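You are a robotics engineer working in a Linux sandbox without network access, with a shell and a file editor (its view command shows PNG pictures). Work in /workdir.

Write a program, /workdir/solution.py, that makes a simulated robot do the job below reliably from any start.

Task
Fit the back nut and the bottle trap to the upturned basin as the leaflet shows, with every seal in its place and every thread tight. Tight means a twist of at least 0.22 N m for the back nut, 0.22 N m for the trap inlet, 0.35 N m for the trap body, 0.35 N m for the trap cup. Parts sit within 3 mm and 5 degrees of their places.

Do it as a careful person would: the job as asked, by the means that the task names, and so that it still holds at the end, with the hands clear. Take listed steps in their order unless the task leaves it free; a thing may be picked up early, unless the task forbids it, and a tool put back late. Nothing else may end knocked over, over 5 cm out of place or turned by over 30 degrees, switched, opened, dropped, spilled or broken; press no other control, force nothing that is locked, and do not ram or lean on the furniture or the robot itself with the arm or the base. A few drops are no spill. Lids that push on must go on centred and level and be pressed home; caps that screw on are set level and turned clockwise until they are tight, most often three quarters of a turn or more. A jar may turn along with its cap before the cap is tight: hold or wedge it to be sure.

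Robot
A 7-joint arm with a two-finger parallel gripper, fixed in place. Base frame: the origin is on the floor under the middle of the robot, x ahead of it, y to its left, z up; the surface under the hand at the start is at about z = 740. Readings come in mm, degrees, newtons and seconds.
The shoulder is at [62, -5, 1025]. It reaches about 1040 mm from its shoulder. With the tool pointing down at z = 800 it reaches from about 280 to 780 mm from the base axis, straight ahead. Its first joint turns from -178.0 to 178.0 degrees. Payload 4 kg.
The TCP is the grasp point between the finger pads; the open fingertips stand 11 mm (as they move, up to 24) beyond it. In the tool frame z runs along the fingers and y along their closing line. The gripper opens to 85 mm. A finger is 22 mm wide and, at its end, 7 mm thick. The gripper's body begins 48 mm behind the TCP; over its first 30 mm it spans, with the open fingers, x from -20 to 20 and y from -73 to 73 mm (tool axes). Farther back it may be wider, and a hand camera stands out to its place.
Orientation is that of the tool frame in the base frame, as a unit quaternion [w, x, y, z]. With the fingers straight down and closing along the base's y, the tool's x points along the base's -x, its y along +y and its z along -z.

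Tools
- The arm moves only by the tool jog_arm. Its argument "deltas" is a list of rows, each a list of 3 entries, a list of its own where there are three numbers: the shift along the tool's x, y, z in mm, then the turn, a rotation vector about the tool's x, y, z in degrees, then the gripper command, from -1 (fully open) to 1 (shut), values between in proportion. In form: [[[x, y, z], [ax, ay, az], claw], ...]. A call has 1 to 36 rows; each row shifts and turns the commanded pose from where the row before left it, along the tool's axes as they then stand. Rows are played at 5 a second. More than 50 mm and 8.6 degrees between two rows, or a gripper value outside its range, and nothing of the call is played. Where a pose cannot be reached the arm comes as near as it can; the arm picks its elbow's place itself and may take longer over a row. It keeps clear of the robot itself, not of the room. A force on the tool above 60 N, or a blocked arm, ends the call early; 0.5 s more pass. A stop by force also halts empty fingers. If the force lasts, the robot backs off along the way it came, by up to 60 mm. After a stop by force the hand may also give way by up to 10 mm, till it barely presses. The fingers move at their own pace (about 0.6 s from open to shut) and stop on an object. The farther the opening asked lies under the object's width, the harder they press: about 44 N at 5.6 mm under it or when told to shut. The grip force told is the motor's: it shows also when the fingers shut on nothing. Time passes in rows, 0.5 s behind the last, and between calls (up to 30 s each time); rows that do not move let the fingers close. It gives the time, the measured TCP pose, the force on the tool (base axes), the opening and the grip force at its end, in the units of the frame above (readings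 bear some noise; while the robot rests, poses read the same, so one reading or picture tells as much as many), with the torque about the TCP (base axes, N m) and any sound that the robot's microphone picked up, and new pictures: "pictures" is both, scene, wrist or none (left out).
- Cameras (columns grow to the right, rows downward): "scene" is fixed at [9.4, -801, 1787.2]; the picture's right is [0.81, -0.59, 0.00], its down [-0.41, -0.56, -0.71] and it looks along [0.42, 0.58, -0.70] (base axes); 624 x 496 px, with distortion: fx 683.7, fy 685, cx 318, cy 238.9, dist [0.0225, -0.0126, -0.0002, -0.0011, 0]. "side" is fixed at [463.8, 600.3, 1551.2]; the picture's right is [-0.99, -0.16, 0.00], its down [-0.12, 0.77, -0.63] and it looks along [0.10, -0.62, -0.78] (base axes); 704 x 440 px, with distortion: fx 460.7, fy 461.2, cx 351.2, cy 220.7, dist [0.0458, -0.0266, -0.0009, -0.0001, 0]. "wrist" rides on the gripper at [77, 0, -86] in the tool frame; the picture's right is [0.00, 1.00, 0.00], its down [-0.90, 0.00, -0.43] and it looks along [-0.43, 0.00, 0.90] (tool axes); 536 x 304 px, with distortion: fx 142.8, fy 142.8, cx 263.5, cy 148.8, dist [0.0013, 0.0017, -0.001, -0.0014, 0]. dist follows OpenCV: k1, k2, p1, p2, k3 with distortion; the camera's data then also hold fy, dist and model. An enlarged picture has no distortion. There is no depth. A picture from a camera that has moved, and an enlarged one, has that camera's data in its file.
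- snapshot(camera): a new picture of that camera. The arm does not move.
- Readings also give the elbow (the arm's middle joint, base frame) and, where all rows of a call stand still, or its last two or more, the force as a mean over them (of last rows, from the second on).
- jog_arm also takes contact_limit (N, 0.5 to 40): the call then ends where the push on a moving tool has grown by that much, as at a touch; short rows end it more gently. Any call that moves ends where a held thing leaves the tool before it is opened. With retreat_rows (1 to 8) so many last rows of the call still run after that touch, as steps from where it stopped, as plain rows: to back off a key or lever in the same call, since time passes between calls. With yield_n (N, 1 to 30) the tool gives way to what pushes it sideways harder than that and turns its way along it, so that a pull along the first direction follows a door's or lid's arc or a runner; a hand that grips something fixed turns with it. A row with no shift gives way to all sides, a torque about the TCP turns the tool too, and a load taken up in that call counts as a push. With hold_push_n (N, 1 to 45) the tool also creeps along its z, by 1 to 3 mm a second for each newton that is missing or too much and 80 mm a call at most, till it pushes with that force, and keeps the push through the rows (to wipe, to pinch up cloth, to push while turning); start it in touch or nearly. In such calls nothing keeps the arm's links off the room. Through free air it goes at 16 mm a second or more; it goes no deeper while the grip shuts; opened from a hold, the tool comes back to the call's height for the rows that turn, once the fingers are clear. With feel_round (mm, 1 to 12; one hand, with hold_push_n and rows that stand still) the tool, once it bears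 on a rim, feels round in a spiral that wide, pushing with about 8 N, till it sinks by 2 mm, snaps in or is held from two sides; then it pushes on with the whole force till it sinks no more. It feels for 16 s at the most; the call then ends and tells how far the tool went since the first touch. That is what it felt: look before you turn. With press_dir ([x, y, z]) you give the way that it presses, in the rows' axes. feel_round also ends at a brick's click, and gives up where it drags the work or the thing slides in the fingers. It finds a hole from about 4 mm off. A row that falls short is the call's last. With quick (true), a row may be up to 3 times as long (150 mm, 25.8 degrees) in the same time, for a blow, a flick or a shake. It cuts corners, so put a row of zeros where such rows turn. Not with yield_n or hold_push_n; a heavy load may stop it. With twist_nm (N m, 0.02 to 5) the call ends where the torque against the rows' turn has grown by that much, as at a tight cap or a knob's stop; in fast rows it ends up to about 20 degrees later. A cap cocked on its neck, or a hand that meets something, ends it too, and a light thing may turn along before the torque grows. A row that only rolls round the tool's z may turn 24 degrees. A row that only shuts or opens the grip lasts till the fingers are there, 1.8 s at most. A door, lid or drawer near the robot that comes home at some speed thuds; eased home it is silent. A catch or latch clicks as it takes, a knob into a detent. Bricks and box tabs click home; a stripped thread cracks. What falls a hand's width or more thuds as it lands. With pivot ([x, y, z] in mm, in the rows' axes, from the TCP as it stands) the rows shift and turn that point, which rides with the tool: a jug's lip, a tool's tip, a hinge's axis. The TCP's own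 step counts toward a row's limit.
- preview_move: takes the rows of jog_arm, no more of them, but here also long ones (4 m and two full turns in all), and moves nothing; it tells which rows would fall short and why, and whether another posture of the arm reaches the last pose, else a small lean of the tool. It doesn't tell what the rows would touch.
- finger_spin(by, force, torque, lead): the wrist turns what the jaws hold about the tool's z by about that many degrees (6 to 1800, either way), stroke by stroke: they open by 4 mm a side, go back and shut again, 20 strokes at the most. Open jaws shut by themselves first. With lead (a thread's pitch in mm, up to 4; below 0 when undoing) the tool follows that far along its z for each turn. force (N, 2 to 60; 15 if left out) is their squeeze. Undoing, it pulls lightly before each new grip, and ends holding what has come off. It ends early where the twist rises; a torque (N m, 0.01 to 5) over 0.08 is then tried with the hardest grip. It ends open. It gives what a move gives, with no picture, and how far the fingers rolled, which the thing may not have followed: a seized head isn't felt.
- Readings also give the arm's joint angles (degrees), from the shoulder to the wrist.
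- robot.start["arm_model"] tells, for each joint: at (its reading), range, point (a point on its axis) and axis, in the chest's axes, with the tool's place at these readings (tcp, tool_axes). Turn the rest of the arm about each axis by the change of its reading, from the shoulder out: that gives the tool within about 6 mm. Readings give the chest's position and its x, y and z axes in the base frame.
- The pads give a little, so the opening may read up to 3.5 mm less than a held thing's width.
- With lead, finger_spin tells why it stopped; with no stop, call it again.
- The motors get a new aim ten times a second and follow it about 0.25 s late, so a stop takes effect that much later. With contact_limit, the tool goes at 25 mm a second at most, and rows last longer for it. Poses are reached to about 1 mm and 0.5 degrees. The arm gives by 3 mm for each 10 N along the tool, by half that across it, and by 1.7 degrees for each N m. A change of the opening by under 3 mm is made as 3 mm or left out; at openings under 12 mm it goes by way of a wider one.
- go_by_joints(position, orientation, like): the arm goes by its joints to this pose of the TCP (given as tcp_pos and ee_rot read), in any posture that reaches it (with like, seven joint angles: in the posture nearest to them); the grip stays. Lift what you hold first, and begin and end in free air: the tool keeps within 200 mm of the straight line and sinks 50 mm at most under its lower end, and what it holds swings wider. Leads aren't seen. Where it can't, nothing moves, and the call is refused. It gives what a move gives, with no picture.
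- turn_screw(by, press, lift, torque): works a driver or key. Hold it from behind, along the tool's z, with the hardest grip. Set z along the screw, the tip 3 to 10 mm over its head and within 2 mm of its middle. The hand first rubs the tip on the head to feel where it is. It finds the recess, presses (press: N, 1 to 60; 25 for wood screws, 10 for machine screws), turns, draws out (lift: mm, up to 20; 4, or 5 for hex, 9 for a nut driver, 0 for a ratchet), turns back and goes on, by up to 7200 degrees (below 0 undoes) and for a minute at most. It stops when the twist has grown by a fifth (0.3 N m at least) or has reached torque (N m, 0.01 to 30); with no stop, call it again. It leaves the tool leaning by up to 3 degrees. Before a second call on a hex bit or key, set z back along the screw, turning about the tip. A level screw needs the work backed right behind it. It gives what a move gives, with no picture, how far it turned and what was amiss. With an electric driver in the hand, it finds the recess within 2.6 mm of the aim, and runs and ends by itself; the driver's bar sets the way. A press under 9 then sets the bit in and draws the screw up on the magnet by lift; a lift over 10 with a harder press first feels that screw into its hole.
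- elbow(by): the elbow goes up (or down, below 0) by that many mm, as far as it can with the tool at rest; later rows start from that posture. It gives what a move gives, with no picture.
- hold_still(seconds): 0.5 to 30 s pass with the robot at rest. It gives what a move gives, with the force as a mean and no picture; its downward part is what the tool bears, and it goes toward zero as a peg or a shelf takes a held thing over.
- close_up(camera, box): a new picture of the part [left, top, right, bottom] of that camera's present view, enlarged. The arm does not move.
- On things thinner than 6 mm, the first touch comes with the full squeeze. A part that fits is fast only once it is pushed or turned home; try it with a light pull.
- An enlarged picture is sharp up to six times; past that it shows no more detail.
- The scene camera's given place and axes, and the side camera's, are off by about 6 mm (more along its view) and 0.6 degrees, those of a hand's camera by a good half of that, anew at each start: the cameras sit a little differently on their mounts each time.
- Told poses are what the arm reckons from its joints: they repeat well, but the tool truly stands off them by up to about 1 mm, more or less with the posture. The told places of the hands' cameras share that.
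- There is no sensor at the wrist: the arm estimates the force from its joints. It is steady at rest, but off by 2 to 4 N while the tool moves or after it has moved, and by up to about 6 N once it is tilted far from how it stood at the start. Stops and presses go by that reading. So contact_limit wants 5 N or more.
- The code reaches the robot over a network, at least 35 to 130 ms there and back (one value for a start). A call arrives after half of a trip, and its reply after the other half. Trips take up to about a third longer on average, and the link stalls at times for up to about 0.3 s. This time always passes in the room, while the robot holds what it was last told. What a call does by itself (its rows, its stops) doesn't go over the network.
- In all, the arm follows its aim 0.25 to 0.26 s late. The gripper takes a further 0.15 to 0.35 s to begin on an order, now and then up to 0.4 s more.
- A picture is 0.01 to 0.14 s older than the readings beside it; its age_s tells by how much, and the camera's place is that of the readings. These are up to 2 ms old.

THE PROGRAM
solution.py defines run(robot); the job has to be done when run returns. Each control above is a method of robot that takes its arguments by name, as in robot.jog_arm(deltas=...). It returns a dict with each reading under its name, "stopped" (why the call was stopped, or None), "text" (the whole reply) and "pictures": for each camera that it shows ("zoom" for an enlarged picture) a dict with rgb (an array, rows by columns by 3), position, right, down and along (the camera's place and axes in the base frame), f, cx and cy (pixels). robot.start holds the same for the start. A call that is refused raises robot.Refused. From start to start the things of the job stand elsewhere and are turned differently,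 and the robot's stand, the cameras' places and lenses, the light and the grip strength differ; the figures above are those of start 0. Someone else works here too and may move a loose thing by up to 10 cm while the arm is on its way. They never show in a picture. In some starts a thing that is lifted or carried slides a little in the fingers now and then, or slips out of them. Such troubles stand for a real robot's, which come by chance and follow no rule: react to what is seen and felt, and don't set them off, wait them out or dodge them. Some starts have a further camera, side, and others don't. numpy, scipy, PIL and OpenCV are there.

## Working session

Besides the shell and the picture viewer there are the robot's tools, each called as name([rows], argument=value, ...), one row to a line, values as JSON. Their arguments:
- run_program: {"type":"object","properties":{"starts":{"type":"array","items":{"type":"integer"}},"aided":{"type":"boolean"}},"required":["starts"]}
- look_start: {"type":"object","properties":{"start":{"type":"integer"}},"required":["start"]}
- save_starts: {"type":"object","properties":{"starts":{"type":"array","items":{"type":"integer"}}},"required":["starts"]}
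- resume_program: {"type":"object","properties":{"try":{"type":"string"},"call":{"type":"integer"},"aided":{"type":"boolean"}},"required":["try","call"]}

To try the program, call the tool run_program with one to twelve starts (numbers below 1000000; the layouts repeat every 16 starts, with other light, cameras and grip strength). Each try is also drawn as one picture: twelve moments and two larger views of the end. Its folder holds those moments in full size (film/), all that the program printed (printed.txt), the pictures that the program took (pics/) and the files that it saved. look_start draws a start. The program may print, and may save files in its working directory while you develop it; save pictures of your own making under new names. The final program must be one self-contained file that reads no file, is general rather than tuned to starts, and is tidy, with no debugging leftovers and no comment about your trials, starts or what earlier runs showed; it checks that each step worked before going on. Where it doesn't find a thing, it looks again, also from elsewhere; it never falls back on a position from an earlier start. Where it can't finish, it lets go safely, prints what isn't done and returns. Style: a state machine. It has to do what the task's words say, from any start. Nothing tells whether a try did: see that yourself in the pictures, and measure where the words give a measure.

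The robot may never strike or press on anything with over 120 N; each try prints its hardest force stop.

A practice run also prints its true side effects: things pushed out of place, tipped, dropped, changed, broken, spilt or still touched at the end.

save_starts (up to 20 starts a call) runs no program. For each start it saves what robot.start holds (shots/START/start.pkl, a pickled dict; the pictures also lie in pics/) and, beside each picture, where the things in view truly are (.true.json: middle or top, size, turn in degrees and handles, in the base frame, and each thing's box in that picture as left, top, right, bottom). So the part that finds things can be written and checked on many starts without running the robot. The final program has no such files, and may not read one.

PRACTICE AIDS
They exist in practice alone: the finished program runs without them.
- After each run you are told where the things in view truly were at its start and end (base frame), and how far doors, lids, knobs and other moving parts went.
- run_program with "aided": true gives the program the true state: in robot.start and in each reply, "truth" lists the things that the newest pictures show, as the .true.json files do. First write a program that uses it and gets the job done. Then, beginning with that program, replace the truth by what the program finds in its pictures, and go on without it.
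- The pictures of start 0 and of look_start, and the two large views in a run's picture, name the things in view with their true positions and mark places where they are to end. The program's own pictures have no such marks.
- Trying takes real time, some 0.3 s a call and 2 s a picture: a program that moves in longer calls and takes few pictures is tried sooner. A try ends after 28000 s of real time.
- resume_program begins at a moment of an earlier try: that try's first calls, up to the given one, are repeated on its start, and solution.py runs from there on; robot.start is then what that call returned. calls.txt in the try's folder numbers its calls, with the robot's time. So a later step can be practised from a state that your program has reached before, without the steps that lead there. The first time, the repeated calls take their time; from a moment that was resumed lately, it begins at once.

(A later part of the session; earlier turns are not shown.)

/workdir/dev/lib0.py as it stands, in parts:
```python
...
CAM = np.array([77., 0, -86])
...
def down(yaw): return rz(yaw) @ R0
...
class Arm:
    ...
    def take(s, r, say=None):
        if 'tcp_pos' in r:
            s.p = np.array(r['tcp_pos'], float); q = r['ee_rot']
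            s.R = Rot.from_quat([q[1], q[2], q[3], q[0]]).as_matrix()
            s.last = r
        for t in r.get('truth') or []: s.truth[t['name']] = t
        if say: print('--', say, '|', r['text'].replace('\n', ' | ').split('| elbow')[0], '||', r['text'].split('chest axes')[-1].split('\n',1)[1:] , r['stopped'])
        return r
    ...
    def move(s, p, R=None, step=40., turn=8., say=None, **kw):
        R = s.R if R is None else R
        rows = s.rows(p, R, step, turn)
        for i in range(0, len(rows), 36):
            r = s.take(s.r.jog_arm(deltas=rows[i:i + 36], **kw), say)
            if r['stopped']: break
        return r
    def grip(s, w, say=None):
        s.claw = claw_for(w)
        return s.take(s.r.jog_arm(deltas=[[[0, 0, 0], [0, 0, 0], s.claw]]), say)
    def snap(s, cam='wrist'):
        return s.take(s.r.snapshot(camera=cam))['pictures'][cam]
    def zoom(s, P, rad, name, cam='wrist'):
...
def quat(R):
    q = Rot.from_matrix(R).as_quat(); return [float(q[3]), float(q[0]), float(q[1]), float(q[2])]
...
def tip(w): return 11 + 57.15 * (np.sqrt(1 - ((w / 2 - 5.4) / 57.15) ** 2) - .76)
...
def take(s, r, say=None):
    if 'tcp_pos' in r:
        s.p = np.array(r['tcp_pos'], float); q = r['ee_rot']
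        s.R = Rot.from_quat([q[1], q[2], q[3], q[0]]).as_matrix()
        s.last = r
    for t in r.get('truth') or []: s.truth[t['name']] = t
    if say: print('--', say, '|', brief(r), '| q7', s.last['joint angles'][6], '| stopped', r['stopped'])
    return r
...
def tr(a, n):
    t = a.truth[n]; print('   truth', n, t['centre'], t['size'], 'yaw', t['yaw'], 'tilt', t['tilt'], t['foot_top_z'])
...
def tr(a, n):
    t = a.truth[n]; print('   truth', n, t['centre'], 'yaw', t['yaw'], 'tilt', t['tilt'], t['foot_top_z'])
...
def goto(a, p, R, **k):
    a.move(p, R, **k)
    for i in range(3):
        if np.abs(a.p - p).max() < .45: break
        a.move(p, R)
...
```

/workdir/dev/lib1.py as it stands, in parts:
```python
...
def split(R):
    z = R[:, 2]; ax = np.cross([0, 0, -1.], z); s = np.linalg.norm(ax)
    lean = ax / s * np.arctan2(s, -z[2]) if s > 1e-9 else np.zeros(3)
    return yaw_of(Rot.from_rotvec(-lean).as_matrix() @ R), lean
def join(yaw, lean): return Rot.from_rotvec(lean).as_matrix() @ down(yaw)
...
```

View /workdir/pics/v.png

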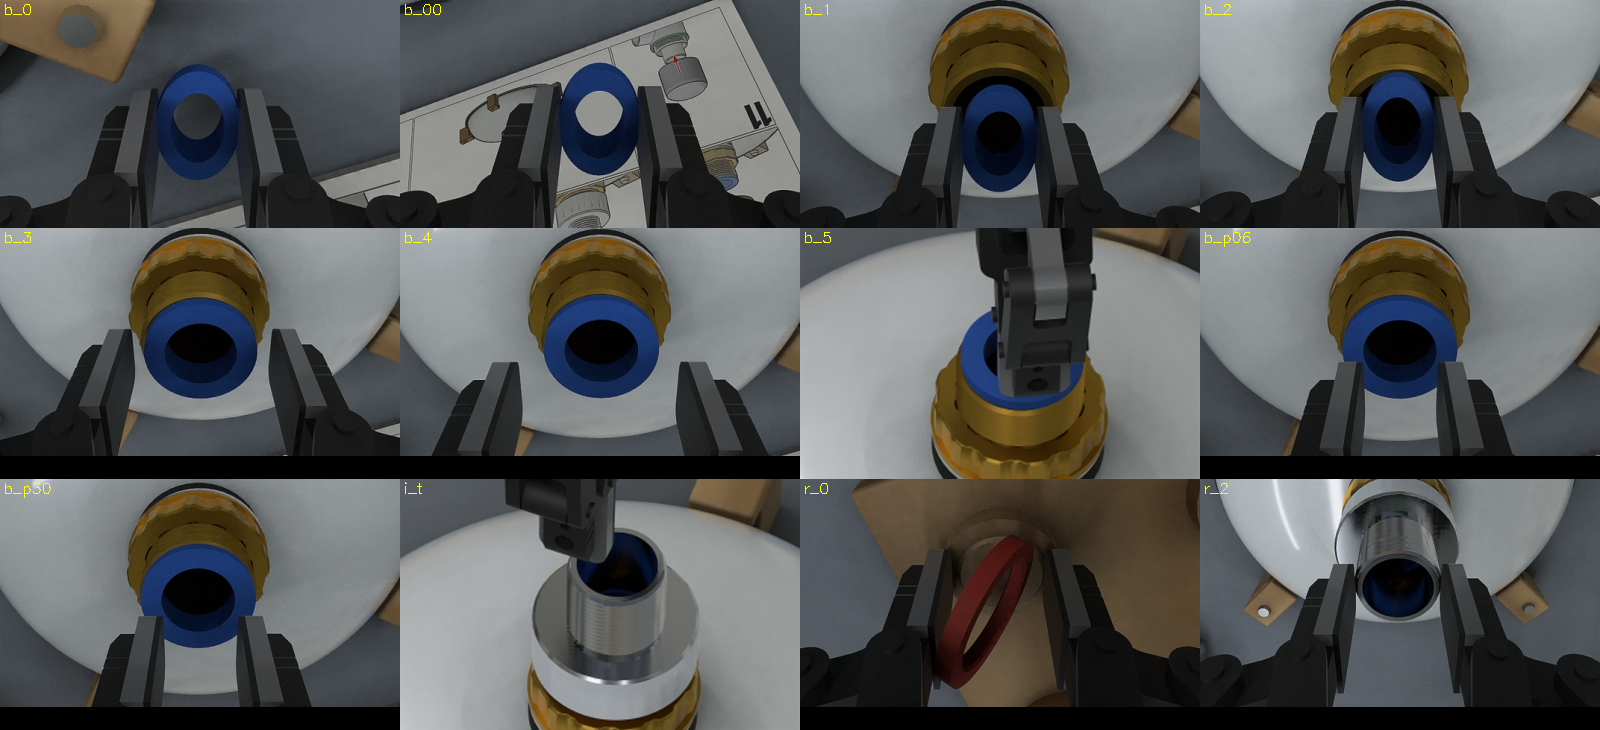

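```bash
cd /workdir; cut -c1-170 runs/012_start3/printed.txt; cut -c1-230 runs/013_start3/printed.txt | head -40; cut -c1-230 runs/014_start0/printed.txt | head -40
```

```text
#139 hold | p[484.7, 254.3, 783.0] | F[-0.8, -1.6, 0.5] | M[0.32, -0.12, 0.08] | w43.5 | g31.4 | q7 39.2
   truth red seal [485.0, 255.0, 763.0] yaw -71.0 tilt 0 [760.0, 765.0]
   truth seal board [586.0, 237.0, 751.0] yaw -71.0 tilt 0 [740.0, 763.0]
#141 up | p[485.6, 254.6, 784.1] | F[-1.5, -0.8, -1.2] | M[0.16, -0.26, 0.04] | w40.8 | g32.4 | q7 39.3
   truth red seal [485.0, 255.0, 763.0] yaw -71.0 tilt 0 [760.0, 766.0]
   truth seal board [586.0, 237.0, 751.0] yaw -71.0 tilt 0 [740.0, 763.0]
#143 up | p[485.4, 254.5, 786.2] | F[-1.7, -1.0, 2.7] | M[0.01, 0.07, -0.06] | w27.5 | g8.5 | q7 39.6
   truth red seal [486.0, 255.0, 767.0] yaw -69.0 tilt 12 [759.0, 776.0]
   truth seal board [587.0, 235.0, 751.0] yaw -73.0 tilt 0 [740.0, 763.0]
#145 up | p[484.7, 254.1, 787.0] | F[-0.3, -1.0, -2.1] | M[0.06, -0.06, 0.02] | w24.8 | g4.3 | q7 39.4
   truth red seal [485.0, 254.0, 768.0] yaw -69.0 tilt 8 [762.0, 774.0]
   truth seal board [587.0, 235.0, 751.0] yaw -73.0 tilt 0 [740.0, 763.0]
#147 up | p[485.7, 254.3, 788.3] | F[-0.6, -0.9, -0.8] | M[0.11, -0.04, 0.0] | w24.8 | g3.9 | q7 39.5
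   truth red seal [486.0, 254.0, 769.0] yaw -69.0 tilt 7 [763.0, 776.0]
   truth seal board [587.0, 235.0, 751.0] yaw -73.0 tilt 0 [740.0, 763.0]
#149 up | p[485.7, 254.4, 790.2] | F[-0.5, -0.7, -0.3] | M[0.2, -0.14, -0.07] | w24.8 | g4.2 | q7 39.6
   truth red seal [486.0, 254.0, 771.0] yaw -69.0 tilt 7 [765.0, 777.0]
   truth seal board [587.0, 235.0, 751.0] yaw -73.0 tilt 0 [740.0, 763.0]
#151 up | p[485.4, 254.2, 791.1] | F[0.8, -0.9, -0.8] | M[0.18, 0.12, -0.01] | w24.8 | g4.1 | q7 39.6
   truth red seal [485.0, 254.0, 772.0] yaw -69.0 tilt 7 [766.0, 779.0]
   truth seal board [587.0, 235.0, 751.0] yaw -73.0 tilt 0 [740.0, 763.0]
#11 blue seal sq 3 | p[764.6, 61.4, 765.5] | F[-0.6, 0.6, -2.8] | M[-0.09, -0.05, 0.07] | w35.7 | g0.9 | q7 148.4
#12   lifted | p[764.6, 62.2, 782.0] | F[-0.2, -1.9, -2.1] | M[0.27, -0.05, -0.04] | w35.7 | g0.8 | q7 148.5
   truth blue seal [765.0, 62.0, 760.0] yaw -83.0 tilt 0 [755.0, 766.0]
#23 blue seal sq 5 | p[766.5, 62.5, 766.2] | F[-0.4, -1.3, -0.5] | M[0.14, 0.03, 0.06] | w33.7 | g0.9 | q7 148.8
#24   lifted | p[765.7, 62.3, 781.5] | F[1.4, -1.2, -2.5] | M[0.23, 0.21, -0.01] | w30.9 | g0.1 | q7 148.6
   truth blue seal [766.0, 62.0, 745.0] yaw -81.0 tilt 0 [740.0, 751.0]
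#34 blue seal sq 7 | p[766.0, 61.9, 766.1] | F[-0.8, -2.1, 0.1] | M[0.3, -0.06, 0.17] | w32.0 | g0.5 | q7 148.5
#35   lifted | p[766.5, 61.8, 781.3] | F[-1.4, -1.6, -1.8] | M[0.3, -0.23, 0.0] | w31.3 | g0.0 | q7 149.0
   truth blue seal [766.0, 61.0, 745.0] yaw -80.0 tilt 0 [740.0, 751.0]
#50 red seal sq 1 | p[485.5, 254.4, 781.3] | F[-0.7, -0.9, -1.1] | M[0.11, -0.1, 0.08] | w43.5 | g3.4 | q7 49.6
#51   lifted | p[485.0, 255.2, 794.0] | F[-0.7, -0.6, -1.8] | M[0.16, -0.07, -0.04] | w39.4 | g0.0 | stopped in row 5: the held thing left the tool; the commanded pose is now the measured one | q7 50.8
   truth red seal [485.0, 255.0, 762.0] yaw -69.0 tilt 0 [760.0, 765.0]
#61 red seal sq 2.5 | p[484.9, 255.1, 780.6] | F[0.4, -2.7, 0.4] | M[0.38, 0.11, 0.08] | w43.2 | g8.8 | q7 50.3
#62   lifted | p[485.1, 254.7, 792.5] | F[0.3, -0.4, -1.9] | M[0.02, -0.01, -0.1] | w40.1 | g0.0 | stopped in row 5: the held thing left the tool; the commanded pose is now the measured one | q7 50.2
   truth red seal [485.0, 254.0, 762.0] yaw -68.0 tilt 0 [760.0, 765.0]
#73 red seal sq 4 | p[485.3, 254.5, 781.5] | F[1.2, -1.5, -1.4] | M[0.18, 0.16, 0.14] | w43.2 | g12.2 | q7 50.4
#74   lifted | p[485.1, 254.1, 791.1] | F[0.3, -1.3, -0.7] | M[0.09, 0.04, -0.11] | w38.8 | g0.1 | stopped in row 4: the held thing left the tool; the commanded pose is now the measured one | q7 50.2
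   truth red seal [485.0, 254.0, 762.0] yaw -68.0 tilt 0 [760.0, 765.0]
#89 green seal sq 1 | p[688.0, 219.3, 778.8] | F[0.2, -1.0, -1.9] | M[0.12, -0.03, 0.08] | w57.1 | g4.3 | q7 65.7
#90   lifted | p[688.2, 219.4, 793.2] | F[-1.4, -1.1, -2.1] | M[0.19, -0.26, -0.05] | w55.8 | g0.1 | q7 65.8
   truth green seal [688.0, 220.0, 762.0] yaw -71.0 tilt 0 [760.0, 764.0]
#102 green seal sq 2.5 | p[687.5, 216.6, 779.9] | F[1.5, 0.1, 1.9] | M[-0.02, 0.1, 0.0] | w57.5 | g5.7 | q7 65.9
#103   lifted | p[686.8, 216.7, 789.6] | F[0.2, -0.6, -0.2] | M[0.08, 0.07, -0.07] | w54.7 | g0.1 | stopped in row 5: the held thing left the tool; the commanded pose is now the measured one | q7 65.9
   truth green seal [684.0, 217.0, 762.0] yaw -72.0 tilt 11 [753.0, 771.0]
#116 green seal sq 4 | p[685.0, 217.0, 780.3] | F[-0.2, -2.2, 3.4] | M[0.31, -0.25, -0.01] | w53.0 | g1.1 | q7 65.3
#117   lifted | p[682.9, 217.7, 792.1] | F[0.6, -0.1, 0.4] | M[0.01, 0.03, 0.03] | w52.7 | g0.1 | q7 65.7
   truth green seal [680.0, 217.0, 762.0] yaw -72.0 tilt 14 [752.0, 772.0]
blue seal sq 7 tip 743.0: w 31.7 g 0.3 -> w 31.9 g 1.9 -> w 31.2 g 0.1 [0. 0. 0.] 0
blue seal sq 5 tip 743.1: w 34.1 g 0.1 -> w 33.7 g 1.6 -> w 33.2 g 0.0 [0. 1. 0.] 0
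blue seal sq 3 tip 743.3: w 35.6 g 0.4 -> w 35.2 g 0.1 -> w 35.2 g 0.1 [ 0. -1.  0.] 0
blue seal sq 3 tip 745.4: w 36.1 g 1.9 -> w 35.2 g 0.1 -> w 35.2 g 0.1 [ 1. -1.  0.] 0
blue seal sq 5 tip 741.6: w 34.1 g 1.0 -> w 33.2 g 0.0 -> w 33.2 g 0.0 [0. 1. 0.] 0
blue seal sq 10 tip 745.1: w 28.8 g 1.3 -> w 28.4 g 0.1 -> w 28.4 g 0.0 [-1.  0.  0.] 0
blue seal sq 2 tip 743.4: w 36.7 g 0.6 -> w 36.3 g 0.1 -> w 36.3 g 0.1 [1. 0. 0.] 0
red seal sq 2 tip 761.8: w 43.1 g 12.1 -> w 40.0 g 0.0 -> w 40.0 g 0.1 [ 0. -1.  0.] 0
red seal sq 4 tip 761.0: w 43.1 g 25.5 -> w 36.7 g 0.0 -> w 39.6 g 0.1 [0. 0. 0.] 0
red seal sq 7 tip 764.3: w 36.1 g 0.0 -> w 35.6 g 0.1 -> w 35.6 g 0.0 [0. 0. 0.] 0
green seal sq 2 tip 763.4: w 54.8 g 0.2 -> w 54.8 g 0.1 -> w 54.8 g 0.0 [-1.  0.  0.] 0
green seal sq 4 tip 763.2: w 53.2 g 0.0 -> w 53.2 g 0.1 -> w 53.2 g 0.0 [0. 0. 0.] 0
green seal sq 7 tip 763.3: w 50.4 g 0.2 -> w 50.4 g 0.0 -> w 50.4 g 0.0 [0. 0. 0.] 0
```

```bash
cd /workdir; cat > dev/e11.py <<'EOF'
def run(robot):
    a = Arm(robot); T=dict(a.truth)
    a.take(robot.go_by_joints(position=[500,50,950], orientation=quat(down(-90)), like=[7,25,0,75,0,80,83]))
    for n,od,yaw,sqs in [('red seal',43.3,-90,((5,759),(6.5,759),(5,758),(4,758.5))),('green seal',57.1,-90,((5,759),(6.5,759),(5,758),(8,758.5)))]:
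        R=down(yaw); N=n.split()[0]
        for k,(sq,zt) in enumerate(sqs):
            t=a.truth[n]; c=np.array(t['centre']); z=zt+tip(od)
            if t['tilt']>3: print('tilted',t['tilt']); 
            if k==0: a.move([a.p[0],a.p[1],900]); a.move([c[0],c[1],900],R)
            a.grip(od+9); a.move([c[0],c[1],z+20],R); goto(a,np.array([c[0],c[1],z]),R,step=10)
            r=a.grip(od-sq); s='%s sq %s tip %.1f: %.1f/%.1f'%(n,sq,a.p[2]-tip(r['grip_width']),r['grip_width'],r['grip_force']); z=a.p[2]
            for i in range(6):
                r=a.take(robot.jog_arm(deltas=[[[0,0,-.9],[0,0,0],a.claw]]))
                if i%2: a.zoom(c,35,N+'_%d_a%d'%(k,i)); s+='(%d,%d)'%(a.truth[n]['centre'][2],a.truth[n]['tilt'])
                s+=' z%.1f %.1f/%.1f/%.0f'%(a.p[2]-z,r['grip_width'],r['grip_force'],r['contact_force'][2])
                if r['stopped']: s+=' STOP '+r['stopped'][:40]
            print(s); z=a.p[2]
            r=a.grip(od-15); s='   deep %.1f/%.1f'%(r['grip_width'],r['grip_force'])
            r=a.move([c[0],c[1],z+40],R,step=8); a.zoom(c+[0,0,45],35,N+'_%d_b'%k); s+=' up %.1f/%.1f'%(r['grip_width'],r['grip_force'])
            print(s,np.array(a.truth[n]['centre'])-a.p,a.truth[n]['tilt'],r['stopped'])
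            a.move([c[0],c[1],z+8],R); goto(a,np.array([c[0],c[1],z]),R,step=3); a.grip(od+4); a.move([c[0],c[1],z+20],R); a.snap(); tr(a,n)
EOF
cat dev/lib0.py dev/lib1.py dev/e11.py > solution.py
```

```text
(no output)
```

run_program(starts=[3], aided=true)

```text
start 3: the program ran to its end; ended at 177 s after 213 calls; force stops 0; side effects: none; picture: runs/018_start3/film.png
truly, at the start (base frame, mm): thick black washer middle [518.0, 160.0, 764.0], turned -71.0 degrees; white washer middle [570.0, 284.0, 762.0], turned -71.0 degrees; blue seal middle [765.0, 62.0, 745.0], turned -83.0 degrees; red seal middle [485.0, 255.0, 762.0], turned -71.0 degrees; dip tube middle [698.0, -261.0, 770.0], turned -155.0 degrees; green seal middle [688.0, 220.0, 762.0], turned -71.0 degrees; back nut middle [645.0, 334.0, 759.0], turned -150.0 degrees; trap inlet middle [365.0, -53.0, 763.0], turned 72.0 degrees; trap body middle [468.0, -341.0, 767.0], turned 173.0 degrees; trap cup middle [409.0, -225.0, 764.0], turned 34.0 degrees; seal board middle [586.0, 237.0, 751.0], turned -71.0 degrees
truly, at the end (base frame, mm): thick black washer middle [528.0, 161.0, 764.0], turned -71.0 degrees; white washer middle [579.0, 285.0, 762.0], turned -71.0 degrees; blue seal middle [765.0, 62.0, 745.0], turned -83.0 degrees; red seal middle [507.0, 255.0, 762.0], turned -73.0 degrees; dip tube middle [698.0, -261.0, 770.0], turned -155.0 degrees; green seal middle [706.0, 222.0, 762.0], turned -69.0 degrees; back nut middle [654.0, 335.0, 759.0], turned -150.0 degrees; trap inlet middle [365.0, -53.0, 763.0], turned 72.0 degrees; trap body middle [468.0, -341.0, 767.0], turned 173.0 degrees; trap cup middle [409.0, -225.0, 764.0], turned 34.0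 degrees; seal board middle [597.0, 238.0, 751.0], turned -71.0 degrees; leaflet middle [918.0, -66.0, 873.0], turned -88.0 degrees
 43.2/16.1/-3 z4.3 42.8/14.0/-3(763,0) z7.1 37.1/0.1/2 STOP stopped in row 1: the held thing left th
   deep 27.2/0.0 up 27.2/0.2 [  0.1   0.3 -65.7] 0 None
   truth red seal [485.0, 256.0, 762.0] yaw -69.0 tilt 0 [760.0, 765.0]
red seal sq 6.5 tip 758.8: 43.2/19.8 z0.0 43.2/18.9/-1(763,0) z1.3 42.8/18.9/-1 z2.2 41.5/15.1/-0(763,0) z3.5 42.5/16.8/-1 z3.5 43.2/20.4/-1(763,2) z7.1 36.0/0.3/0 STOP stopped in row 1: the held thing left th
   deep 27.9/0.1 up 27.9/0.1 [  1.9  -1.2 -65.7] 0 None
   truth red seal [488.0, 256.0, 762.0] yaw -69.0 tilt 0 [760.0, 765.0]
red seal sq 5 tip 758.5: 43.2/15.7 z0.0 43.2/15.9/-0(763,1) z1.4 42.2/9.0/-1 z2.2 40.1/6.5/-3(763,1) z3.2 40.5/4.5/-3 z4.4 40.5/6.1/-0(763,2) z7.1 38.1/0.7/1
   deep 27.9/1.2 up 27.9/0.0 [  9.9  -1.2 -64.9] 5 None
   truth red seal [497.0, 255.0, 763.0] yaw -68.0 tilt 5 [758.0, 769.0]
tilted 5
red seal sq 4 tip 759.7: 39.4/1.3 z0.2 39.1/0.5/0(764,5) z0.2 39.1/0.8/-2 z1.1 39.4/0.6/-1(765,5) z2.3 39.1/1.0/-1 z2.5 39.4/0.8/-2(763,9) z3.8 39.1/0.1/0
   deep 28.6/0.2 up 27.9/0.0 [  6.9   0.8 -64.3] 21 None
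   truth red seal [505.0, 255.0, 762.0] yaw -74.0 tilt 20 [750.0, 774.0]
green seal sq 5 tip 758.5: 57.1/18.6 z1.0 56.8/15.9/-3(763,1) z2.1 53.7/7.2/-2 z2.9 54.4/10.3/-1(763,1) z3.1 57.1/17.6/-1 z6.2 52.0/0.2/1(762,0) z6.3 52.0/0.0/1 STOP stopped in row 1: the held thing left th
   deep 42.5/1.0 up 42.2/0.0 [  1.    0.1 -61.5] 0 None
   truth green seal [697.0, 220.0, 762.0] yaw -70.0 tilt 0 [760.0, 764.0]
green seal sq 6.5 tip 759.2: 57.1/21.7 z0.0 57.1/19.0/-3(763,0) z1.3 56.8/17.5/-2 z2.4 56.8/18.5/-2(763,0) z3.3 54.1/10.7/-2 z6.3 50.0/0.0/0 STOP stopped in row 1: the held thing left th(762,0) z6.3 50.0/0.1/-1
   deep 42.2/0.3 up 42.2/0.0 [  0.6   1.4 -61.7] 0 None
   truth green seal [697.0, 221.0, 762.0] yaw -70.0 tilt 0 [760.0, 764.0]
green seal sq 5 tip 758.3: 57.1/15.6 z0.0 57.1/15.9/-3(763,0) z1.2 56.4/13.2/-2 z2.1 54.4/5.4/-2(763,0) z3.3 55.8/9.7/-3 z6.6 51.7/0.4/2 STOP stopped in row 1: the held thing left th(762,0) z7.1 51.7/0.0/-1
   deep 42.5/0.0 up 42.5/0.0 [ -0.2  -1.  -63.2] 0 None
   truth green seal [697.0, 221.0, 762.0] yaw -70.0 tilt 0 [760.0, 764.0]
green seal sq 8 tip 757.9: 57.1/30.9 z3.9 46.9/0.7/2(765,1) z3.9 46.9/1.0/2 STOP stopped in row 1: the held thing left th z4.8 47.6/0.0/-1(762,13) z6.0 47.6/0.0/-1 z6.8 47.6/0.0/-1(762,13) z8.0 47.6/0.1/-1
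   deep 42.2/0.1 up 41.5/0.1 [  9.7   1.1 -63.8] 13 None
   truth green seal [706.0, 222.0, 762.0] yaw -69.0 tilt 16 [751.0, 773.0]
```

```bash
cd /workdir; python - <<'EOF'
import json,numpy as np
for s in range(16):
    T={t['name']:t for t in json.load(open(f'shots/{s}/pics/000_scene.true.json'))['things']}
    print(s,[(n[:3],T[n]['centre'][:2],int(np.hypot(*T[n]['centre'][:2]))) for n in ('red seal','green seal') if n in T])
EOF
cat > dev/e12.py <<'EOF'
def wall(a,n,mid,wd,R,N):
    c=np.array(a.truth[n]['centre']); g=c+R[:,1]*mid; o=wd+8
    a.grip(o); a.move([g[0],g[1],810],R); goto(a,np.array([g[0],g[1],768+tip(16)]),R,step=10)
    a.move([g[0],g[1],758+tip(16)],R,step=2,contact_limit=5); z=a.p[2]; s='%s wall %s tip %.1f'%(n,wd,z-tip(16))
    r=a.grip(wd); a.zoom(c,40,N+'_a'); s+=' %.1f/%.1f t%d'%(r['grip_width'],r['grip_force'],a.truth[n]['tilt'])
    r=a.move([g[0],g[1],z+60],R,step=5); a.zoom(c+[0,0,60],40,N+'_b'); s+=' up %.1f/%.1f'%(r['grip_width'],r['grip_force'])
    print(s,np.array(a.truth[n]['centre'])-c,a.truth[n]['tilt'],(r['stopped'] or '')[:40])
    a.move([g[0],g[1],z+10],R); goto(a,np.array([g[0],g[1],z+.5]),R,step=3); a.grip(wd+8); a.move([g[0],g[1],810],R); a.snap()
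def snatch(a,n,od,w,zt,L,R,N):
    c=np.array(a.truth[n]['centre']); z=zt+tip(od)
    a.grip(od+9); a.move([c[0],c[1],z+20],R); goto(a,np.array([c[0],c[1],z]),R,step=10)
    r=a.grip(w); s='%s (t%d) snatch %s L%d tip %.1f: %.1f/%.1f'%(n,a.truth[n]['tilt'],w,L,a.p[2]-tip(r['grip_width']),r['grip_width'],r['grip_force'])
    r=a.take(a.r.jog_arm(deltas=[[[0,0,-L],[0,0,0],a.claw]],quick=True)); a.zoom(a.p-[0,0,20],40,N); s+=' up %.1f/%.1f'%(r['grip_width'],r['grip_force'])
    print(s,np.array(a.truth[n]['centre'])-a.p,a.truth[n]['tilt'],(r['stopped'] or '')[:40])
    a.move([c[0],c[1],z+15],R); a.move([c[0],c[1],z],R,step=2,contact_limit=5); a.grip(od+4); a.move([c[0],c[1],810],R); a.snap(); print('    back',np.array(a.truth[n]['centre'])-c,a.truth[n]['tilt'])
def run(robot):
    a = Arm(robot); T=dict(a.truth)
    a.take(robot.go_by_joints(position=[500,50,950], orientation=quat(down(-90)), like=[7,25,0,75,0,80,83]))
    for n,od,mid,wd in [('red seal',43.3,17.2,6.5),('green seal',57.1,25.5,4.3)]:
        R=down(-90); N=n.split()[0]; c=a.truth[n]['centre']
        if np.hypot(c[0],c[1])>760: continue
        a.move([a.p[0],a.p[1],900]); a.move([c[0],c[1],900],R)
        wall(a,n,-mid,wd,R,N+'_w')
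        snatch(a,n,od,od-16,758,100,R,N+'_s1')
        snatch(a,n,od,od-16,758,50,R,N+'_s2')
EOF
cat dev/lib0.py dev/lib1.py dev/e12.py > solution.py
```

```text
0 [('red', [574.0, 319.0], 656), ('gre', [751.0, 213.0], 780)]
1 [('red', [522.0, 265.0], 585), ('gre', [711.0, 184.0], 734)]
2 [('red', [441.0, 254.0], 508), ('gre', [608.0, 133.0], 622)]
3 [('red', [485.0, 255.0], 547), ('gre', [688.0, 220.0], 722)]
4 [('red', [509.0, 246.0], 565), ('gre', [669.0, 117.0], 679)]
5 [('red', [530.0, 206.0], 568), ('gre', [726.0, 142.0], 739)]
6 [('red', [521.0, 288.0], 595), ('gre', [712.0, 212.0], 742)]
7 [('red', [526.0, 151.0], 547), ('gre', [702.0, 45.0], 703)]
8 [('red', [492.0, 259.0], 556), ('gre', [688.0, 195.0], 715)]
9 [('red', [484.0, 216.0], 530), ('gre', [674.0, 138.0], 687)]
10 [('red', [466.0, 270.0], 538), ('gre', [627.0, 142.0], 642)]
11 [('red', [559.0, 218.0], 600), ('gre', [729.0, 103.0], 736)]
12 [('red', [522.0, 295.0], 599), ('gre', [664.0, 145.0], 679)]
13 [('red', [477.0, 177.0], 508), ('gre', [664.0, 91.0], 670)]
14 [('red', [544.0, 233.0], 591), ('gre', [736.0, 159.0], 752)]
15 [('red', [611.0, 300.0], 680), ('gre', [794.0, 206.0], 820)]
```

run_program(starts=[3,7,11], aided=true)

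```text
start 3: the program ran to its end; ended at 89 s after 88 calls; force stops 0; side effects: none; picture: runs/019_start3/film.png
truly, at the start (base frame, mm): thick black washer middle [518.0, 160.0, 764.0], turned -71.0 degrees; white washer middle [570.0, 284.0, 762.0], turned -71.0 degrees; blue seal middle [765.0, 62.0, 745.0], turned -83.0 degrees; red seal middle [485.0, 255.0, 762.0], turned -71.0 degrees; dip tube middle [698.0, -261.0, 770.0], turned -155.0 degrees; green seal middle [688.0, 220.0, 762.0], turned -71.0 degrees; back nut middle [645.0, 334.0, 759.0], turned -150.0 degrees; trap inlet middle [365.0, -53.0, 763.0], turned 72.0 degrees; trap body middle [468.0, -341.0, 767.0], turned 173.0 degrees; trap cup middle [409.0, -225.0, 764.0], turned 34.0 degrees; seal board middle [586.0, 237.0, 751.0], turned -71.0 degrees
truly, at the end (base frame, mm): thick black washer middle [500.0, 158.0, 764.0], turned -72.0 degrees; white washer middle [553.0, 281.0, 762.0], turned -71.0 degrees; blue seal middle [765.0, 62.0, 745.0], turned -83.0 degrees; red seal middle [457.0, 257.0, 762.0], turned -71.0 degrees; dip tube middle [698.0, -261.0, 770.0], turned -155.0 degrees; green seal middle [667.0, 215.0, 762.0], turned -68.0 degrees; back nut middle [625.0, 330.0, 759.0], turned -150.0 degrees; trap inlet middle [365.0, -53.0, 763.0], turned 72.0 degrees; trap body middle [468.0, -341.0, 767.0], turned 173.0 degrees; trap cup middle [409.0, -225.0, 764.0], turned 34.0 degrees; seal board middle [567.0, 233.0, 751.0], turned -71.0 degrees; leaflet middle [918.0, -66.0, 873.0], turned -88.0 degrees
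red seal wall 6.5 tip 762.8 8.5/4.8 t0 up 6.8/0.1 [-2.  0.  0.] 0 stopped in row 7: the held thing left th
red seal (t21) snatch 27.299999999999997 L100 tip 760.1: 28.6/4.8 up 26.9/0.0 [ -11.2   -0.8 -118.2] 21 
    back [-11.  -1.  -1.] 21
red seal (t20) snatch 27.299999999999997 L50 tip 759.8: 28.6/18.2 up 22.4/0.0 [ -8.5   3.2 -66. ] 16 stopped in row 1: the held thing left th
    back [-12.   3.   0.] 21
green seal wall 4.3 tip 762.8 4.4/0.1 t0 up 4.4/0.0 [1. 0. 0.] 0 
green seal (t0) snatch 41.1 L100 tip 758.3: 57.1/31.7 up 40.8/0.0 [  -2.8    1.3 -112.6] 0 stopped in row 1: the held thing left th
    back [0. 2. 0.] 0
green seal (t0) snatch 41.1 L50 tip 757.8: 57.1/32.0 up 40.8/0.0 [ -1.6  -1.5 -65. ] 1 stopped in row 1: the held thing left th
    back [-2. -2.  0.] 0

start 7: the program ran to its end; ended at 101 s after 90 calls; force stops 0; side effects: none; picture: runs/019_start7/film.png
truly, at the start (base frame, mm): thick black washer middle [522.0, 51.0, 764.0], turned -92.0 degrees; white washer middle [616.0, 148.0, 762.0], turned -92.0 degrees; blue seal middle [405.0, -72.0, 745.0], turned -76.0 degrees; red seal middle [526.0, 151.0, 762.0], turned -92.0 degrees; dip tube middle [531.0, -320.0, 770.0], turned -102.0 degrees; green seal middle [702.0, 45.0, 762.0], turned -92.0 degrees; back nut middle [492.0, 271.0, 747.0], turned 67.0 degrees; trap inlet middle [460.0, -274.0, 763.0], turned 105.0 degrees; trap body middle [691.0, -422.0, 767.0], turned 104.0 degrees; trap cup middle [507.0, -439.0, 764.0], turned -137.0 degrees; seal board middle [614.0, 98.0, 751.0], turned -92.0 degrees
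truly, at the end (base frame, mm): thick black washer middle [522.0, 54.0, 764.0], turned -92.0 degrees; white washer middle [602.0, 151.0, 761.0], turned -83.0 degrees; blue seal middle [405.0, -72.0, 745.0], turned -76.0 degrees; red seal middle [526.0, 153.0, 762.0], turned -88.0 degrees; dip tube middle [531.0, -320.0, 770.0], turned -102.0 degrees; green seal middle [707.0, 50.0, 762.0], turned -87.0 degrees; back nut middle [492.0, 271.0, 747.0], turned 67.0 degrees; trap inlet middle [460.0, -274.0, 763.0], turned 105.0 degrees; trap body middle [691.0, -422.0, 767.0], turned 104.0 degrees; trap cup middle [507.0, -439.0, 764.0], turned -137.0 degrees; seal board middle [614.0, 100.0, 751.0], turned -92.0 degrees; leaflet middle [896.0, -170.0, 873.0], turned -89.0 degrees
red seal wall 6.5 tip 762.5 5.1/0.4 t1 up 5.8/0.0 [1. 1. 0.] 0 
red seal (t0) snatch 27.299999999999997 L100 tip 757.8: 43.2/35.7 up 27.2/0.0 [  -0.3    0.2 -107.1] 0 stopped in row 1: the held thing left th
    back [1. 0. 0.] 0
red seal (t1) snatch 27.299999999999997 L50 tip 757.8: 43.2/35.6 up 27.2/0.1 [  0.3  -0.1 -68. ] 0 stopped in row 1: the held thing left th
    back [1. 0. 0.] 0
green seal wall 4.3 tip 762.5 4.8/0.2 t0 up 4.8/0.0 [0. 0. 0.] 0 
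green seal (t0) snatch 41.1 L100 tip 758.0: 57.0/35.7 up 41.3/0.2 [  -5.4   -0.5 -115. ] 2 stopped in row 1: the held thing left th
    back [-5.  0.  0.] 0
green seal (t0) snatch 41.1 L50 tip 762.2: 39.0/3.9 up 40.3/0.0 [  6.1   1.5 -64.8] 5 stopped in row 1: the held thing left th
    back [8. 3. 0.] 13

start 11: the program ran to its end; ended at 102 s after 87 calls; force stops 0; side effects: none; picture: runs/019_start11/film.png
truly, at the start (base frame, mm): thick black washer middle [550.0, 119.0, 764.0], turned -95.0 degrees; white washer middle [648.0, 210.0, 762.0], turned -95.0 degrees; blue seal middle [412.0, 14.0, 745.0], turned -29.0 degrees; red seal middle [559.0, 218.0, 762.0], turned -95.0 degrees; dip tube middle [581.0, -334.0, 770.0], turned -115.0 degrees; green seal middle [729.0, 103.0, 762.0], turned -95.0 degrees; back nut middle [427.0, 178.0, 747.0], turned -154.0 degrees; trap inlet middle [490.0, -332.0, 763.0], turned -39.0 degrees; trap body middle [752.0, -414.0, 767.0], turned 168.0 degrees; trap cup middle [440.0, -64.0, 764.0], turned 2.0 degrees
truly, at the end (base frame, mm): thick black washer middle [556.0, 119.0, 764.0], turned -96.0 degrees; white washer middle [657.0, 209.0, 762.0], turned -96.0 degrees; blue seal middle [412.0, 14.0, 745.0], turned -29.0 degrees; red seal middle [575.0, 218.0, 762.0], turned -98.0 degrees; dip tube middle [581.0, -334.0, 770.0], turned -115.0 degrees; green seal middle [733.0, 100.0, 762.0], turned -93.0 degrees; back nut middle [427.0, 178.0, 747.0], turned -154.0 degrees; trap inlet middle [490.0, -332.0, 763.0], turned -39.0 degrees; trap body middle [752.0, -414.0, 767.0], turned 168.0 degrees; trap cup middle [440.0, -64.0, 764.0], turned 2.0 degrees; seal board middle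 [650.0, 160.0, 751.0], turned -96.0 degrees; leaflet middle [906.0, -136.0, 873.0], turned -93.0 degrees
red seal wall 6.5 tip 763.3 6.3/0.4 t4 up 5.9/0.0 [0. 0. 0.] 0 
red seal (t1) snatch 27.299999999999997 L100 tip 757.9: 43.6/29.8 up 26.7/0.1 [   9.3   -1.4 -116.1] 22 stopped in row 1: the held thing left th
    back [ 9. -3.  0.] 20
red seal (t21) snatch 27.299999999999997 L50 tip 760.9: 28.7/17.3 up 26.4/0.0 [ 10.2   2.  -67.7] 22 stopped in row 1: the held thing left th
    back [8. 2. 1.] 22
green seal wall 4.3 tip 763.4 5.0/0.0 t0 up 5.0/0.1 [0. 0. 0.] 0 
green seal (t0) snatch 41.1 L100 tip 758.1: 57.8/29.6 up 41.6/0.1 [  -1.2   -1.6 -114. ] 0 stopped in row 1: the held thing left th
    back [-3. -1.  0.] 0
green seal (t0) snatch 41.1 L50 tip 759.2: 57.8/29.2 up 41.6/0.0 [ -1.3  -0.5 -66.2] 2 stopped in row 1: the held thing left th
    back [-1.  0.  0.] 0
```

```bash
cd /workdir; cat > dev/e13.py <<'EOF'
def wg(r): return '%.1f/%.1f'%(r['grip_width'],r['grip_force'])+(' STOP('+r['stopped'][17:45]+')' if r['stopped'] else '')
def st(a,n,c): t=a.truth[n]; return '[%+d %+d z%d t%d]'%(t['centre'][0]-c[0],t['centre'][1]-c[1],t['centre'][2],t['tilt'])
def pop(a,n,od,sq,zt,L,R,N):
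    c=np.array(a.truth[n]['centre']); z=zt+tip(od)
    a.grip(od+9); a.move([c[0],c[1],z+20],R); goto(a,np.array([c[0],c[1],z]),R,step=10)
    r=a.grip(od-sq); z=a.p[2]; s='%s sq%d L%.1f tip %.1f %s'%(n[:3],sq,L,a.p[2]-tip(r['grip_width']),wg(r))
    r=a.take(a.r.jog_arm(deltas=[[[0,0,-L],[0,0,0],a.claw]])); a.zoom(a.p-[0,0,20],40,N+'a'); s+=' | +%.1f %s %s'%(a.p[2]-z,wg(r),st(a,n,c))
    if a.truth[n]['centre'][2]>763.5 and a.truth[n]['tilt']<15:
        w=od-18; goto(a,np.array([a.p[0],a.p[1],763.3+tip(w)]),R)
        r=a.grip(w); z=a.p[2]; s+=' | deep '+wg(r)
        r=a.move([c[0],c[1],z+40],R,step=4); a.zoom(a.p-[0,0,20],40,N+'b'); s+=' | up %s %s'%(wg(r),st(a,n,c))
        a.move([c[0],c[1],z+8],R); a.move([c[0],c[1],z-2],R,step=2,contact_limit=5)
    a.grip(od+3); a.move([c[0],c[1],810],R); a.snap(); print(s,'back',st(a,n,c))
def run(robot):
    a = Arm(robot); T=dict(a.truth); k0=int(sum(T['red seal']['centre']))
    a.take(robot.go_by_joints(position=[500,50,950], orientation=quat(down(-90)), like=[7,25,0,75,0,80,83]))
    P=[(8,5),(10,5),(12,5),(8,6.5),(10,6.5)]
    for n,od in [('red seal',43.3),('green seal',57.1)]:
        R=down(-90); N=n.split()[0]; c=a.truth[n]['centre']
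        a.move([a.p[0],a.p[1],900]); a.move([c[0],c[1],900],R)
        for k in range(4):
            if a.truth[n]['tilt']>2: break
            sq,L=P[(k0+k)%5]; pop(a,n,od,sq,759,L,R,N+str(k))
EOF
cat dev/lib0.py dev/lib1.py dev/e13.py > solution.py
```

```text
(no output)
```

run_program(starts=[2,4,10,13], aided=true)

```text
start 2: the program ran to its end; ended at 116 s after 109 calls; force stops 0; side effects: none; picture: runs/020_start2/film.png
truly, at the start (base frame, mm): thick black washer middle [429.0, 154.0, 764.0], turned -97.0 degrees; white washer middle [531.0, 243.0, 762.0], turned -97.0 degrees; blue seal middle [702.0, 109.0, 745.0], turned -62.0 degrees; red seal middle [441.0, 254.0, 762.0], turned -97.0 degrees; dip tube middle [575.0, -218.0, 770.0], turned 67.0 degrees; green seal middle [608.0, 133.0, 762.0], turned -97.0 degrees; back nut middle [680.0, 203.0, 754.0], turned 10.0 degrees; trap inlet middle [711.0, -253.0, 763.0], turned 134.0 degrees; trap body middle [581.0, -336.0, 767.0], turned -171.0 degrees; trap cup middle [494.0, -214.0, 764.0], turned -104.0 degrees; seal board middle [525.0, 193.0, 751.0], turned -97.0 degrees
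truly, at the end (base frame, mm): thick black washer middle [429.0, 154.0, 764.0], turned -97.0 degrees; white washer middle [531.0, 243.0, 762.0], turned -97.0 degrees; blue seal middle [702.0, 109.0, 745.0], turned -62.0 degrees; red seal middle [452.0, 258.0, 762.0], turned -76.0 degrees; dip tube middle [575.0, -218.0, 770.0], turned 67.0 degrees; green seal middle [608.0, 133.0, 762.0], turned -98.0 degrees; back nut middle [681.0, 203.0, 754.0], turned 10.0 degrees; trap inlet middle [711.0, -253.0, 763.0], turned 134.0 degrees; trap body middle [581.0, -336.0, 767.0], turned -171.0 degrees; trap cup middle [494.0, -214.0, 764.0], turned -104.0 degrees; seal board middle [525.0, 193.0, 751.0], turned -97.0 degrees; leaflet middle [904.0, -68.0, 873.0], turned -95.0 degrees
red sq12 L5.0 tip 759.1 43.7/32.1 | +4.6 31.9/1.8 STOP( the held thing left the too) [+0 +0 z766 t0] | deep 26.9/3.4 | up 26.9/3.1 [+0 -1 z805 t0] back [+0 +0 z762 t0]
red sq8 L6.5 tip 759.4 43.3/25.3 | +6.5 34.9/0.9 STOP( the held thing left the too) [+3 -1 z764 t6] | deep 24.4/0.0 | up 24.8/0.0 [+10 +4 z762 t20] back [+10 +4 z762 t20]
gre sq12 L5.0 tip 758.9 57.5/31.4 | +6.2 42.8/2.5 STOP( the held thing left the too) [+0 -2 z765 t0] | deep 39.7/0.3 | up 39.7/0.1 [+0 -2 z762 t0] back [+0 -2 z762 t0]
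gre sq8 L6.5 tip 759.4 58.0/28.3 | +6.7 48.3/0.8 STOP( the held thing left the too) [+1 +1 z765 t0] | deep 39.3/1.0 | up 38.9/0.0 [+0 +1 z762 t0] back [-1 +1 z762 t0]
gre sq10 L6.5 tip 759.1 58.0/31.6 | +7.2 47.2/0.9 STOP( the held thing left the too) [+0 +0 z765 t0] | deep 39.9/1.2 | up 39.3/0.1 [+0 +0 z762 t0] back [+0 +0 z762 t0]
gre sq8 L5.0 tip 759.6 58.0/28.5 | +5.2 48.3/1.1 STOP( the held thing left the too) [+0 +1 z765 t1] | deep 38.9/0.0 | up 38.9/0.2 [+1 +1 z762 t0] back [+1 +1 z762 t0]

start 4: the program ran to its end; ended at 66 s after 53 calls; force stops 0; side effects: none; picture: runs/020_start4/film.png
truly, at the start (base frame, mm): thick black washer middle [492.0, 147.0, 764.0], turned -100.0 degrees; white washer middle [597.0, 230.0, 762.0], turned -100.0 degrees; blue seal middle [678.0, 33.0, 745.0], turned 85.0 degrees; red seal middle [509.0, 246.0, 762.0], turned -100.0 degrees; dip tube middle [419.0, -333.0, 770.0], turned -128.0 degrees; green seal middle [669.0, 117.0, 762.0], turned -100.0 degrees; back nut middle [724.0, 262.0, 755.0], turned 134.0 degrees; trap inlet middle [449.0, -252.0, 763.0], turned -152.0 degrees; trap body middle [517.0, -445.0, 767.0], turned -163.0 degrees; trap cup middle [613.0, -337.0, 764.0], turned 76.0 degrees
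truly, at the end (base frame, mm): thick black washer middle [492.0, 147.0, 764.0], turned -99.0 degrees; white washer middle [598.0, 231.0, 762.0], turned -99.0 degrees; blue seal middle [678.0, 33.0, 745.0], turned 85.0 degrees; red seal middle [520.0, 244.0, 762.0], turned -90.0 degrees; dip tube middle [419.0, -333.0, 770.0], turned -128.0 degrees; green seal middle [664.0, 117.0, 762.0], turned -96.0 degrees; back nut middle [724.0, 263.0, 755.0], turned 133.0 degrees; trap inlet middle [449.0, -252.0, 763.0], turned -152.0 degrees; trap body middle [517.0, -445.0, 767.0], turned -163.0 degrees; trap cup middle [613.0, -337.0, 764.0], turned 76.0 degrees; seal board middle [589.0, 181.0, 751.0], turned -99.0 degrees; leaflet middle [909.0, -258.0, 873.0], turned -88.0 degrees
red sq12 L5.0 tip 759.8 44.0/39.7 | +4.7 31.9/1.8 STOP( the held thing left the too) [+1 -2 z765 t1] | deep 25.1/0.2 | up 25.1/0.0 [+10 -2 z762 t20] back [+10 -2 z762 t20]
gre sq12 L5.0 tip 759.0 58.0/39.7 | +4.6 45.9/0.1 STOP( the held thing left the too) [-1 +2 z766 t1] | deep 39.1/0.0 | up 39.1/0.0 [+0 +2 z762 t0] back [+0 +2 z762 t0]
gre sq8 L6.5 tip 759.1 57.7/31.7 | +6.1 48.7/0.0 STOP( the held thing left the too) [-2 -1 z769 t15] back [-5 -2 z762 t8]

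start 10: the program ran to its end; ended at 47 s after 33 calls; force stops 0; side effects: none; picture: runs/020_start10/film.png
truly, at the start (base frame, mm): thick black washer middle [449.0, 172.0, 764.0], turned -100.0 degrees; white washer middle [555.0, 255.0, 762.0], turned -100.0 degrees; blue seal middle [450.0, 12.0, 745.0], turned -148.0 degrees; red seal middle [466.0, 270.0, 762.0], turned -100.0 degrees; dip tube middle [668.0, -401.0, 770.0], turned 3.0 degrees; green seal middle [627.0, 142.0, 762.0], turned -100.0 degrees; back nut middle [708.0, 219.0, 754.0], turned 31.0 degrees; trap inlet middle [486.0, -385.0, 763.0], turned 157.0 degrees; trap body middle [671.0, -492.0, 767.0], turned -94.0 degrees; trap cup middle [601.0, -321.0, 764.0], turned 169.0 degrees
truly, at the end (base frame, mm): thick black washer middle [448.0, 172.0, 764.0], turned -99.0 degrees; white washer middle [554.0, 256.0, 762.0], turned -100.0 degrees; blue seal middle [450.0, 12.0, 745.0], turned -148.0 degrees; red seal middle [479.0, 281.0, 761.0], turned -136.0 degrees; dip tube middle [668.0, -401.0, 770.0], turned 3.0 degrees; green seal middle [625.0, 149.0, 762.0], turned -86.0 degrees; back nut middle [709.0, 219.0, 753.0], turned 31.0 degrees; trap inlet middle [486.0, -385.0, 763.0], turned 157.0 degrees; trap body middle [671.0, -492.0, 767.0], turned -94.0 degrees; trap cup middle [601.0, -321.0, 764.0], turned 169.0 degrees; seal board middle [545.0, 207.0, 751.0], turned -99.0 degrees; leaflet middle [882.0, -69.0, 873.0], turned -92.0 degrees
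red sq8 L6.5 tip 759.6 43.9/36.0 | +6.5 32.9/0.1 STOP( the held thing left the too) [+14 +11 z764 t23] back [+13 +11 z761 t19]
gre sq8 L6.5 tip 759.4 58.1/36.2 | +7.3 47.3/1.5 STOP( the held thing left the too) [+0 +6 z769 t12] | deep 39.1/0.9 | up 39.1/0.0 [-1 +6 z762 t8] back [-1 +6 z762 t8]

start 13: the program ran to its end; ended at 77 s after 77 calls; force stops 0; side effects: none; picture: runs/020_start13/film.png
truly, at the start (base frame, mm): thick black washer middle [484.0, 77.0, 764.0], turned -86.0 degrees; white washer middle [566.0, 184.0, 762.0], turned -86.0 degrees; blue seal middle [490.0, 284.0, 745.0], turned 96.0 degrees; red seal middle [477.0, 177.0, 762.0], turned -86.0 degrees; dip tube middle [627.0, -290.0, 770.0], turned -141.0 degrees; green seal middle [664.0, 91.0, 762.0], turned -86.0 degrees; back nut middle [721.0, 324.0, 747.0], turned 135.0 degrees; trap inlet middle [491.0, -83.0, 763.0], turned -65.0 degrees; trap body middle [660.0, -375.0, 767.0], turned -179.0 degrees; trap cup middle [461.0, -174.0, 764.0], turned -178.0 degrees; seal board middle [570.0, 134.0, 751.0], turned -86.0 degrees
truly, at the end (base frame, mm): thick black washer middle [484.0, 77.0, 764.0], turned -85.0 degrees; white washer middle [566.0, 184.0, 762.0], turned -85.0 degrees; blue seal middle [490.0, 284.0, 745.0], turned 96.0 degrees; red seal middle [482.0, 175.0, 763.0], turned -91.0 degrees; dip tube middle [627.0, -290.0, 770.0], turned -141.0 degrees; green seal middle [657.0, 94.0, 762.0], turned -98.0 degrees; back nut middle [721.0, 324.0, 747.0], turned 135.0 degrees; trap inlet middle [491.0, -83.0, 763.0], turned -65.0 degrees; trap body middle [660.0, -375.0, 767.0], turned -179.0 degrees; trap cup middle [461.0, -174.0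, 764.0], turned -178.0 degrees; seal board middle [569.0, 134.0, 751.0], turned -85.0 degrees; leaflet middle [957.0, -76.0, 873.0], turned -94.0 degrees
red sq10 L5.0 tip 759.1 43.7/20.4 | +6.8 33.1/0.0 STOP( the held thing left the too) [+5 -2 z763 t10] back [+5 -2 z763 t10]
gre sq10 L5.0 tip 758.8 57.7/20.8 | +5.3 48.0/0.6 STOP( the held thing left the too) [+0 +3 z767 t9] | deep 37.1/0.5 STOP( the held thing left the too) | up 40.2/0.1 [+1 +2 z762 t0] back [+2 +2 z762 t0]
gre sq12 L5.0 tip 758.3 57.7/21.6 | +5.1 45.6/0.1 STOP( the held thing left the too) [-1 +0 z771 t9] | deep 37.1/0.2 | up 40.6/0.0 [-2 -1 z762 t0] back [-2 -1 z762 t0]
gre sq8 L6.5 tip 759.7 57.3/20.4 | +5.9 47.2/0.5 STOP( the held thing left the too) [+0 -1 z765 t2] | deep 39.4/0.0 | up 39.4/0.0 [+0 -1 z762 t0] back [+0 -1 z762 t0]
gre sq10 L6.5 tip 759.1 56.9/20.5 | +6.3 47.2/0.4 STOP( the held thing left the too) [-5 +3 z763 t7] back [-6 +2 z762 t8]
```

```bash
cd /workdir
sed -n 112,120p runs/017_start3/calls.txt | cut -c1-150
cat > dev/e14.py <<'EOF'
def look_at(a,P,yaw,lean,dist):
    R=join(yaw,np.radians(lean)); al=R@np.array([-.4304,0,.9027]); p=np.array(P)-al*dist-R@CAM
    return a.move(p,R)
def run(robot):
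    a = Arm(robot); a.claw=-1
    a.move([618,-50,960]); a.move([500,-250,960],down(-90)); a.snap()
    for n in ('trap body','dip tube','trap cup'):
        c=np.array(a.truth[n]['centre']); tr(a,n); N=n.split()[1]
        for k,(yaw,lean) in enumerate([(-90,[0,0,0]),(-180,[0,0,0]),(-270,[0,0,0])] if N=='body' else [(-90,[0,0,0]),(-180,[0,0,0])]):
            R=down(yaw); a.move(c+[0,0,75]+R[:,0]*35,R); a.zoom(c,50,N+str(k))
        a.move(a.p+[0,0,60],down(-90))
EOF
cat dev/lib0.py dev/lib1.py dev/e14.py > solution.py
```

```text
112 220.2 s jog_arm
113 285.6 s finger_spin
114 285.6 s close_up
115 309.3 s finger_spin
116 309.4 s close_up
117 310.7 s jog_arm
118 310.7 s close_up
119 311.5 s jog_arm
120 312.6 s jog_arm
```

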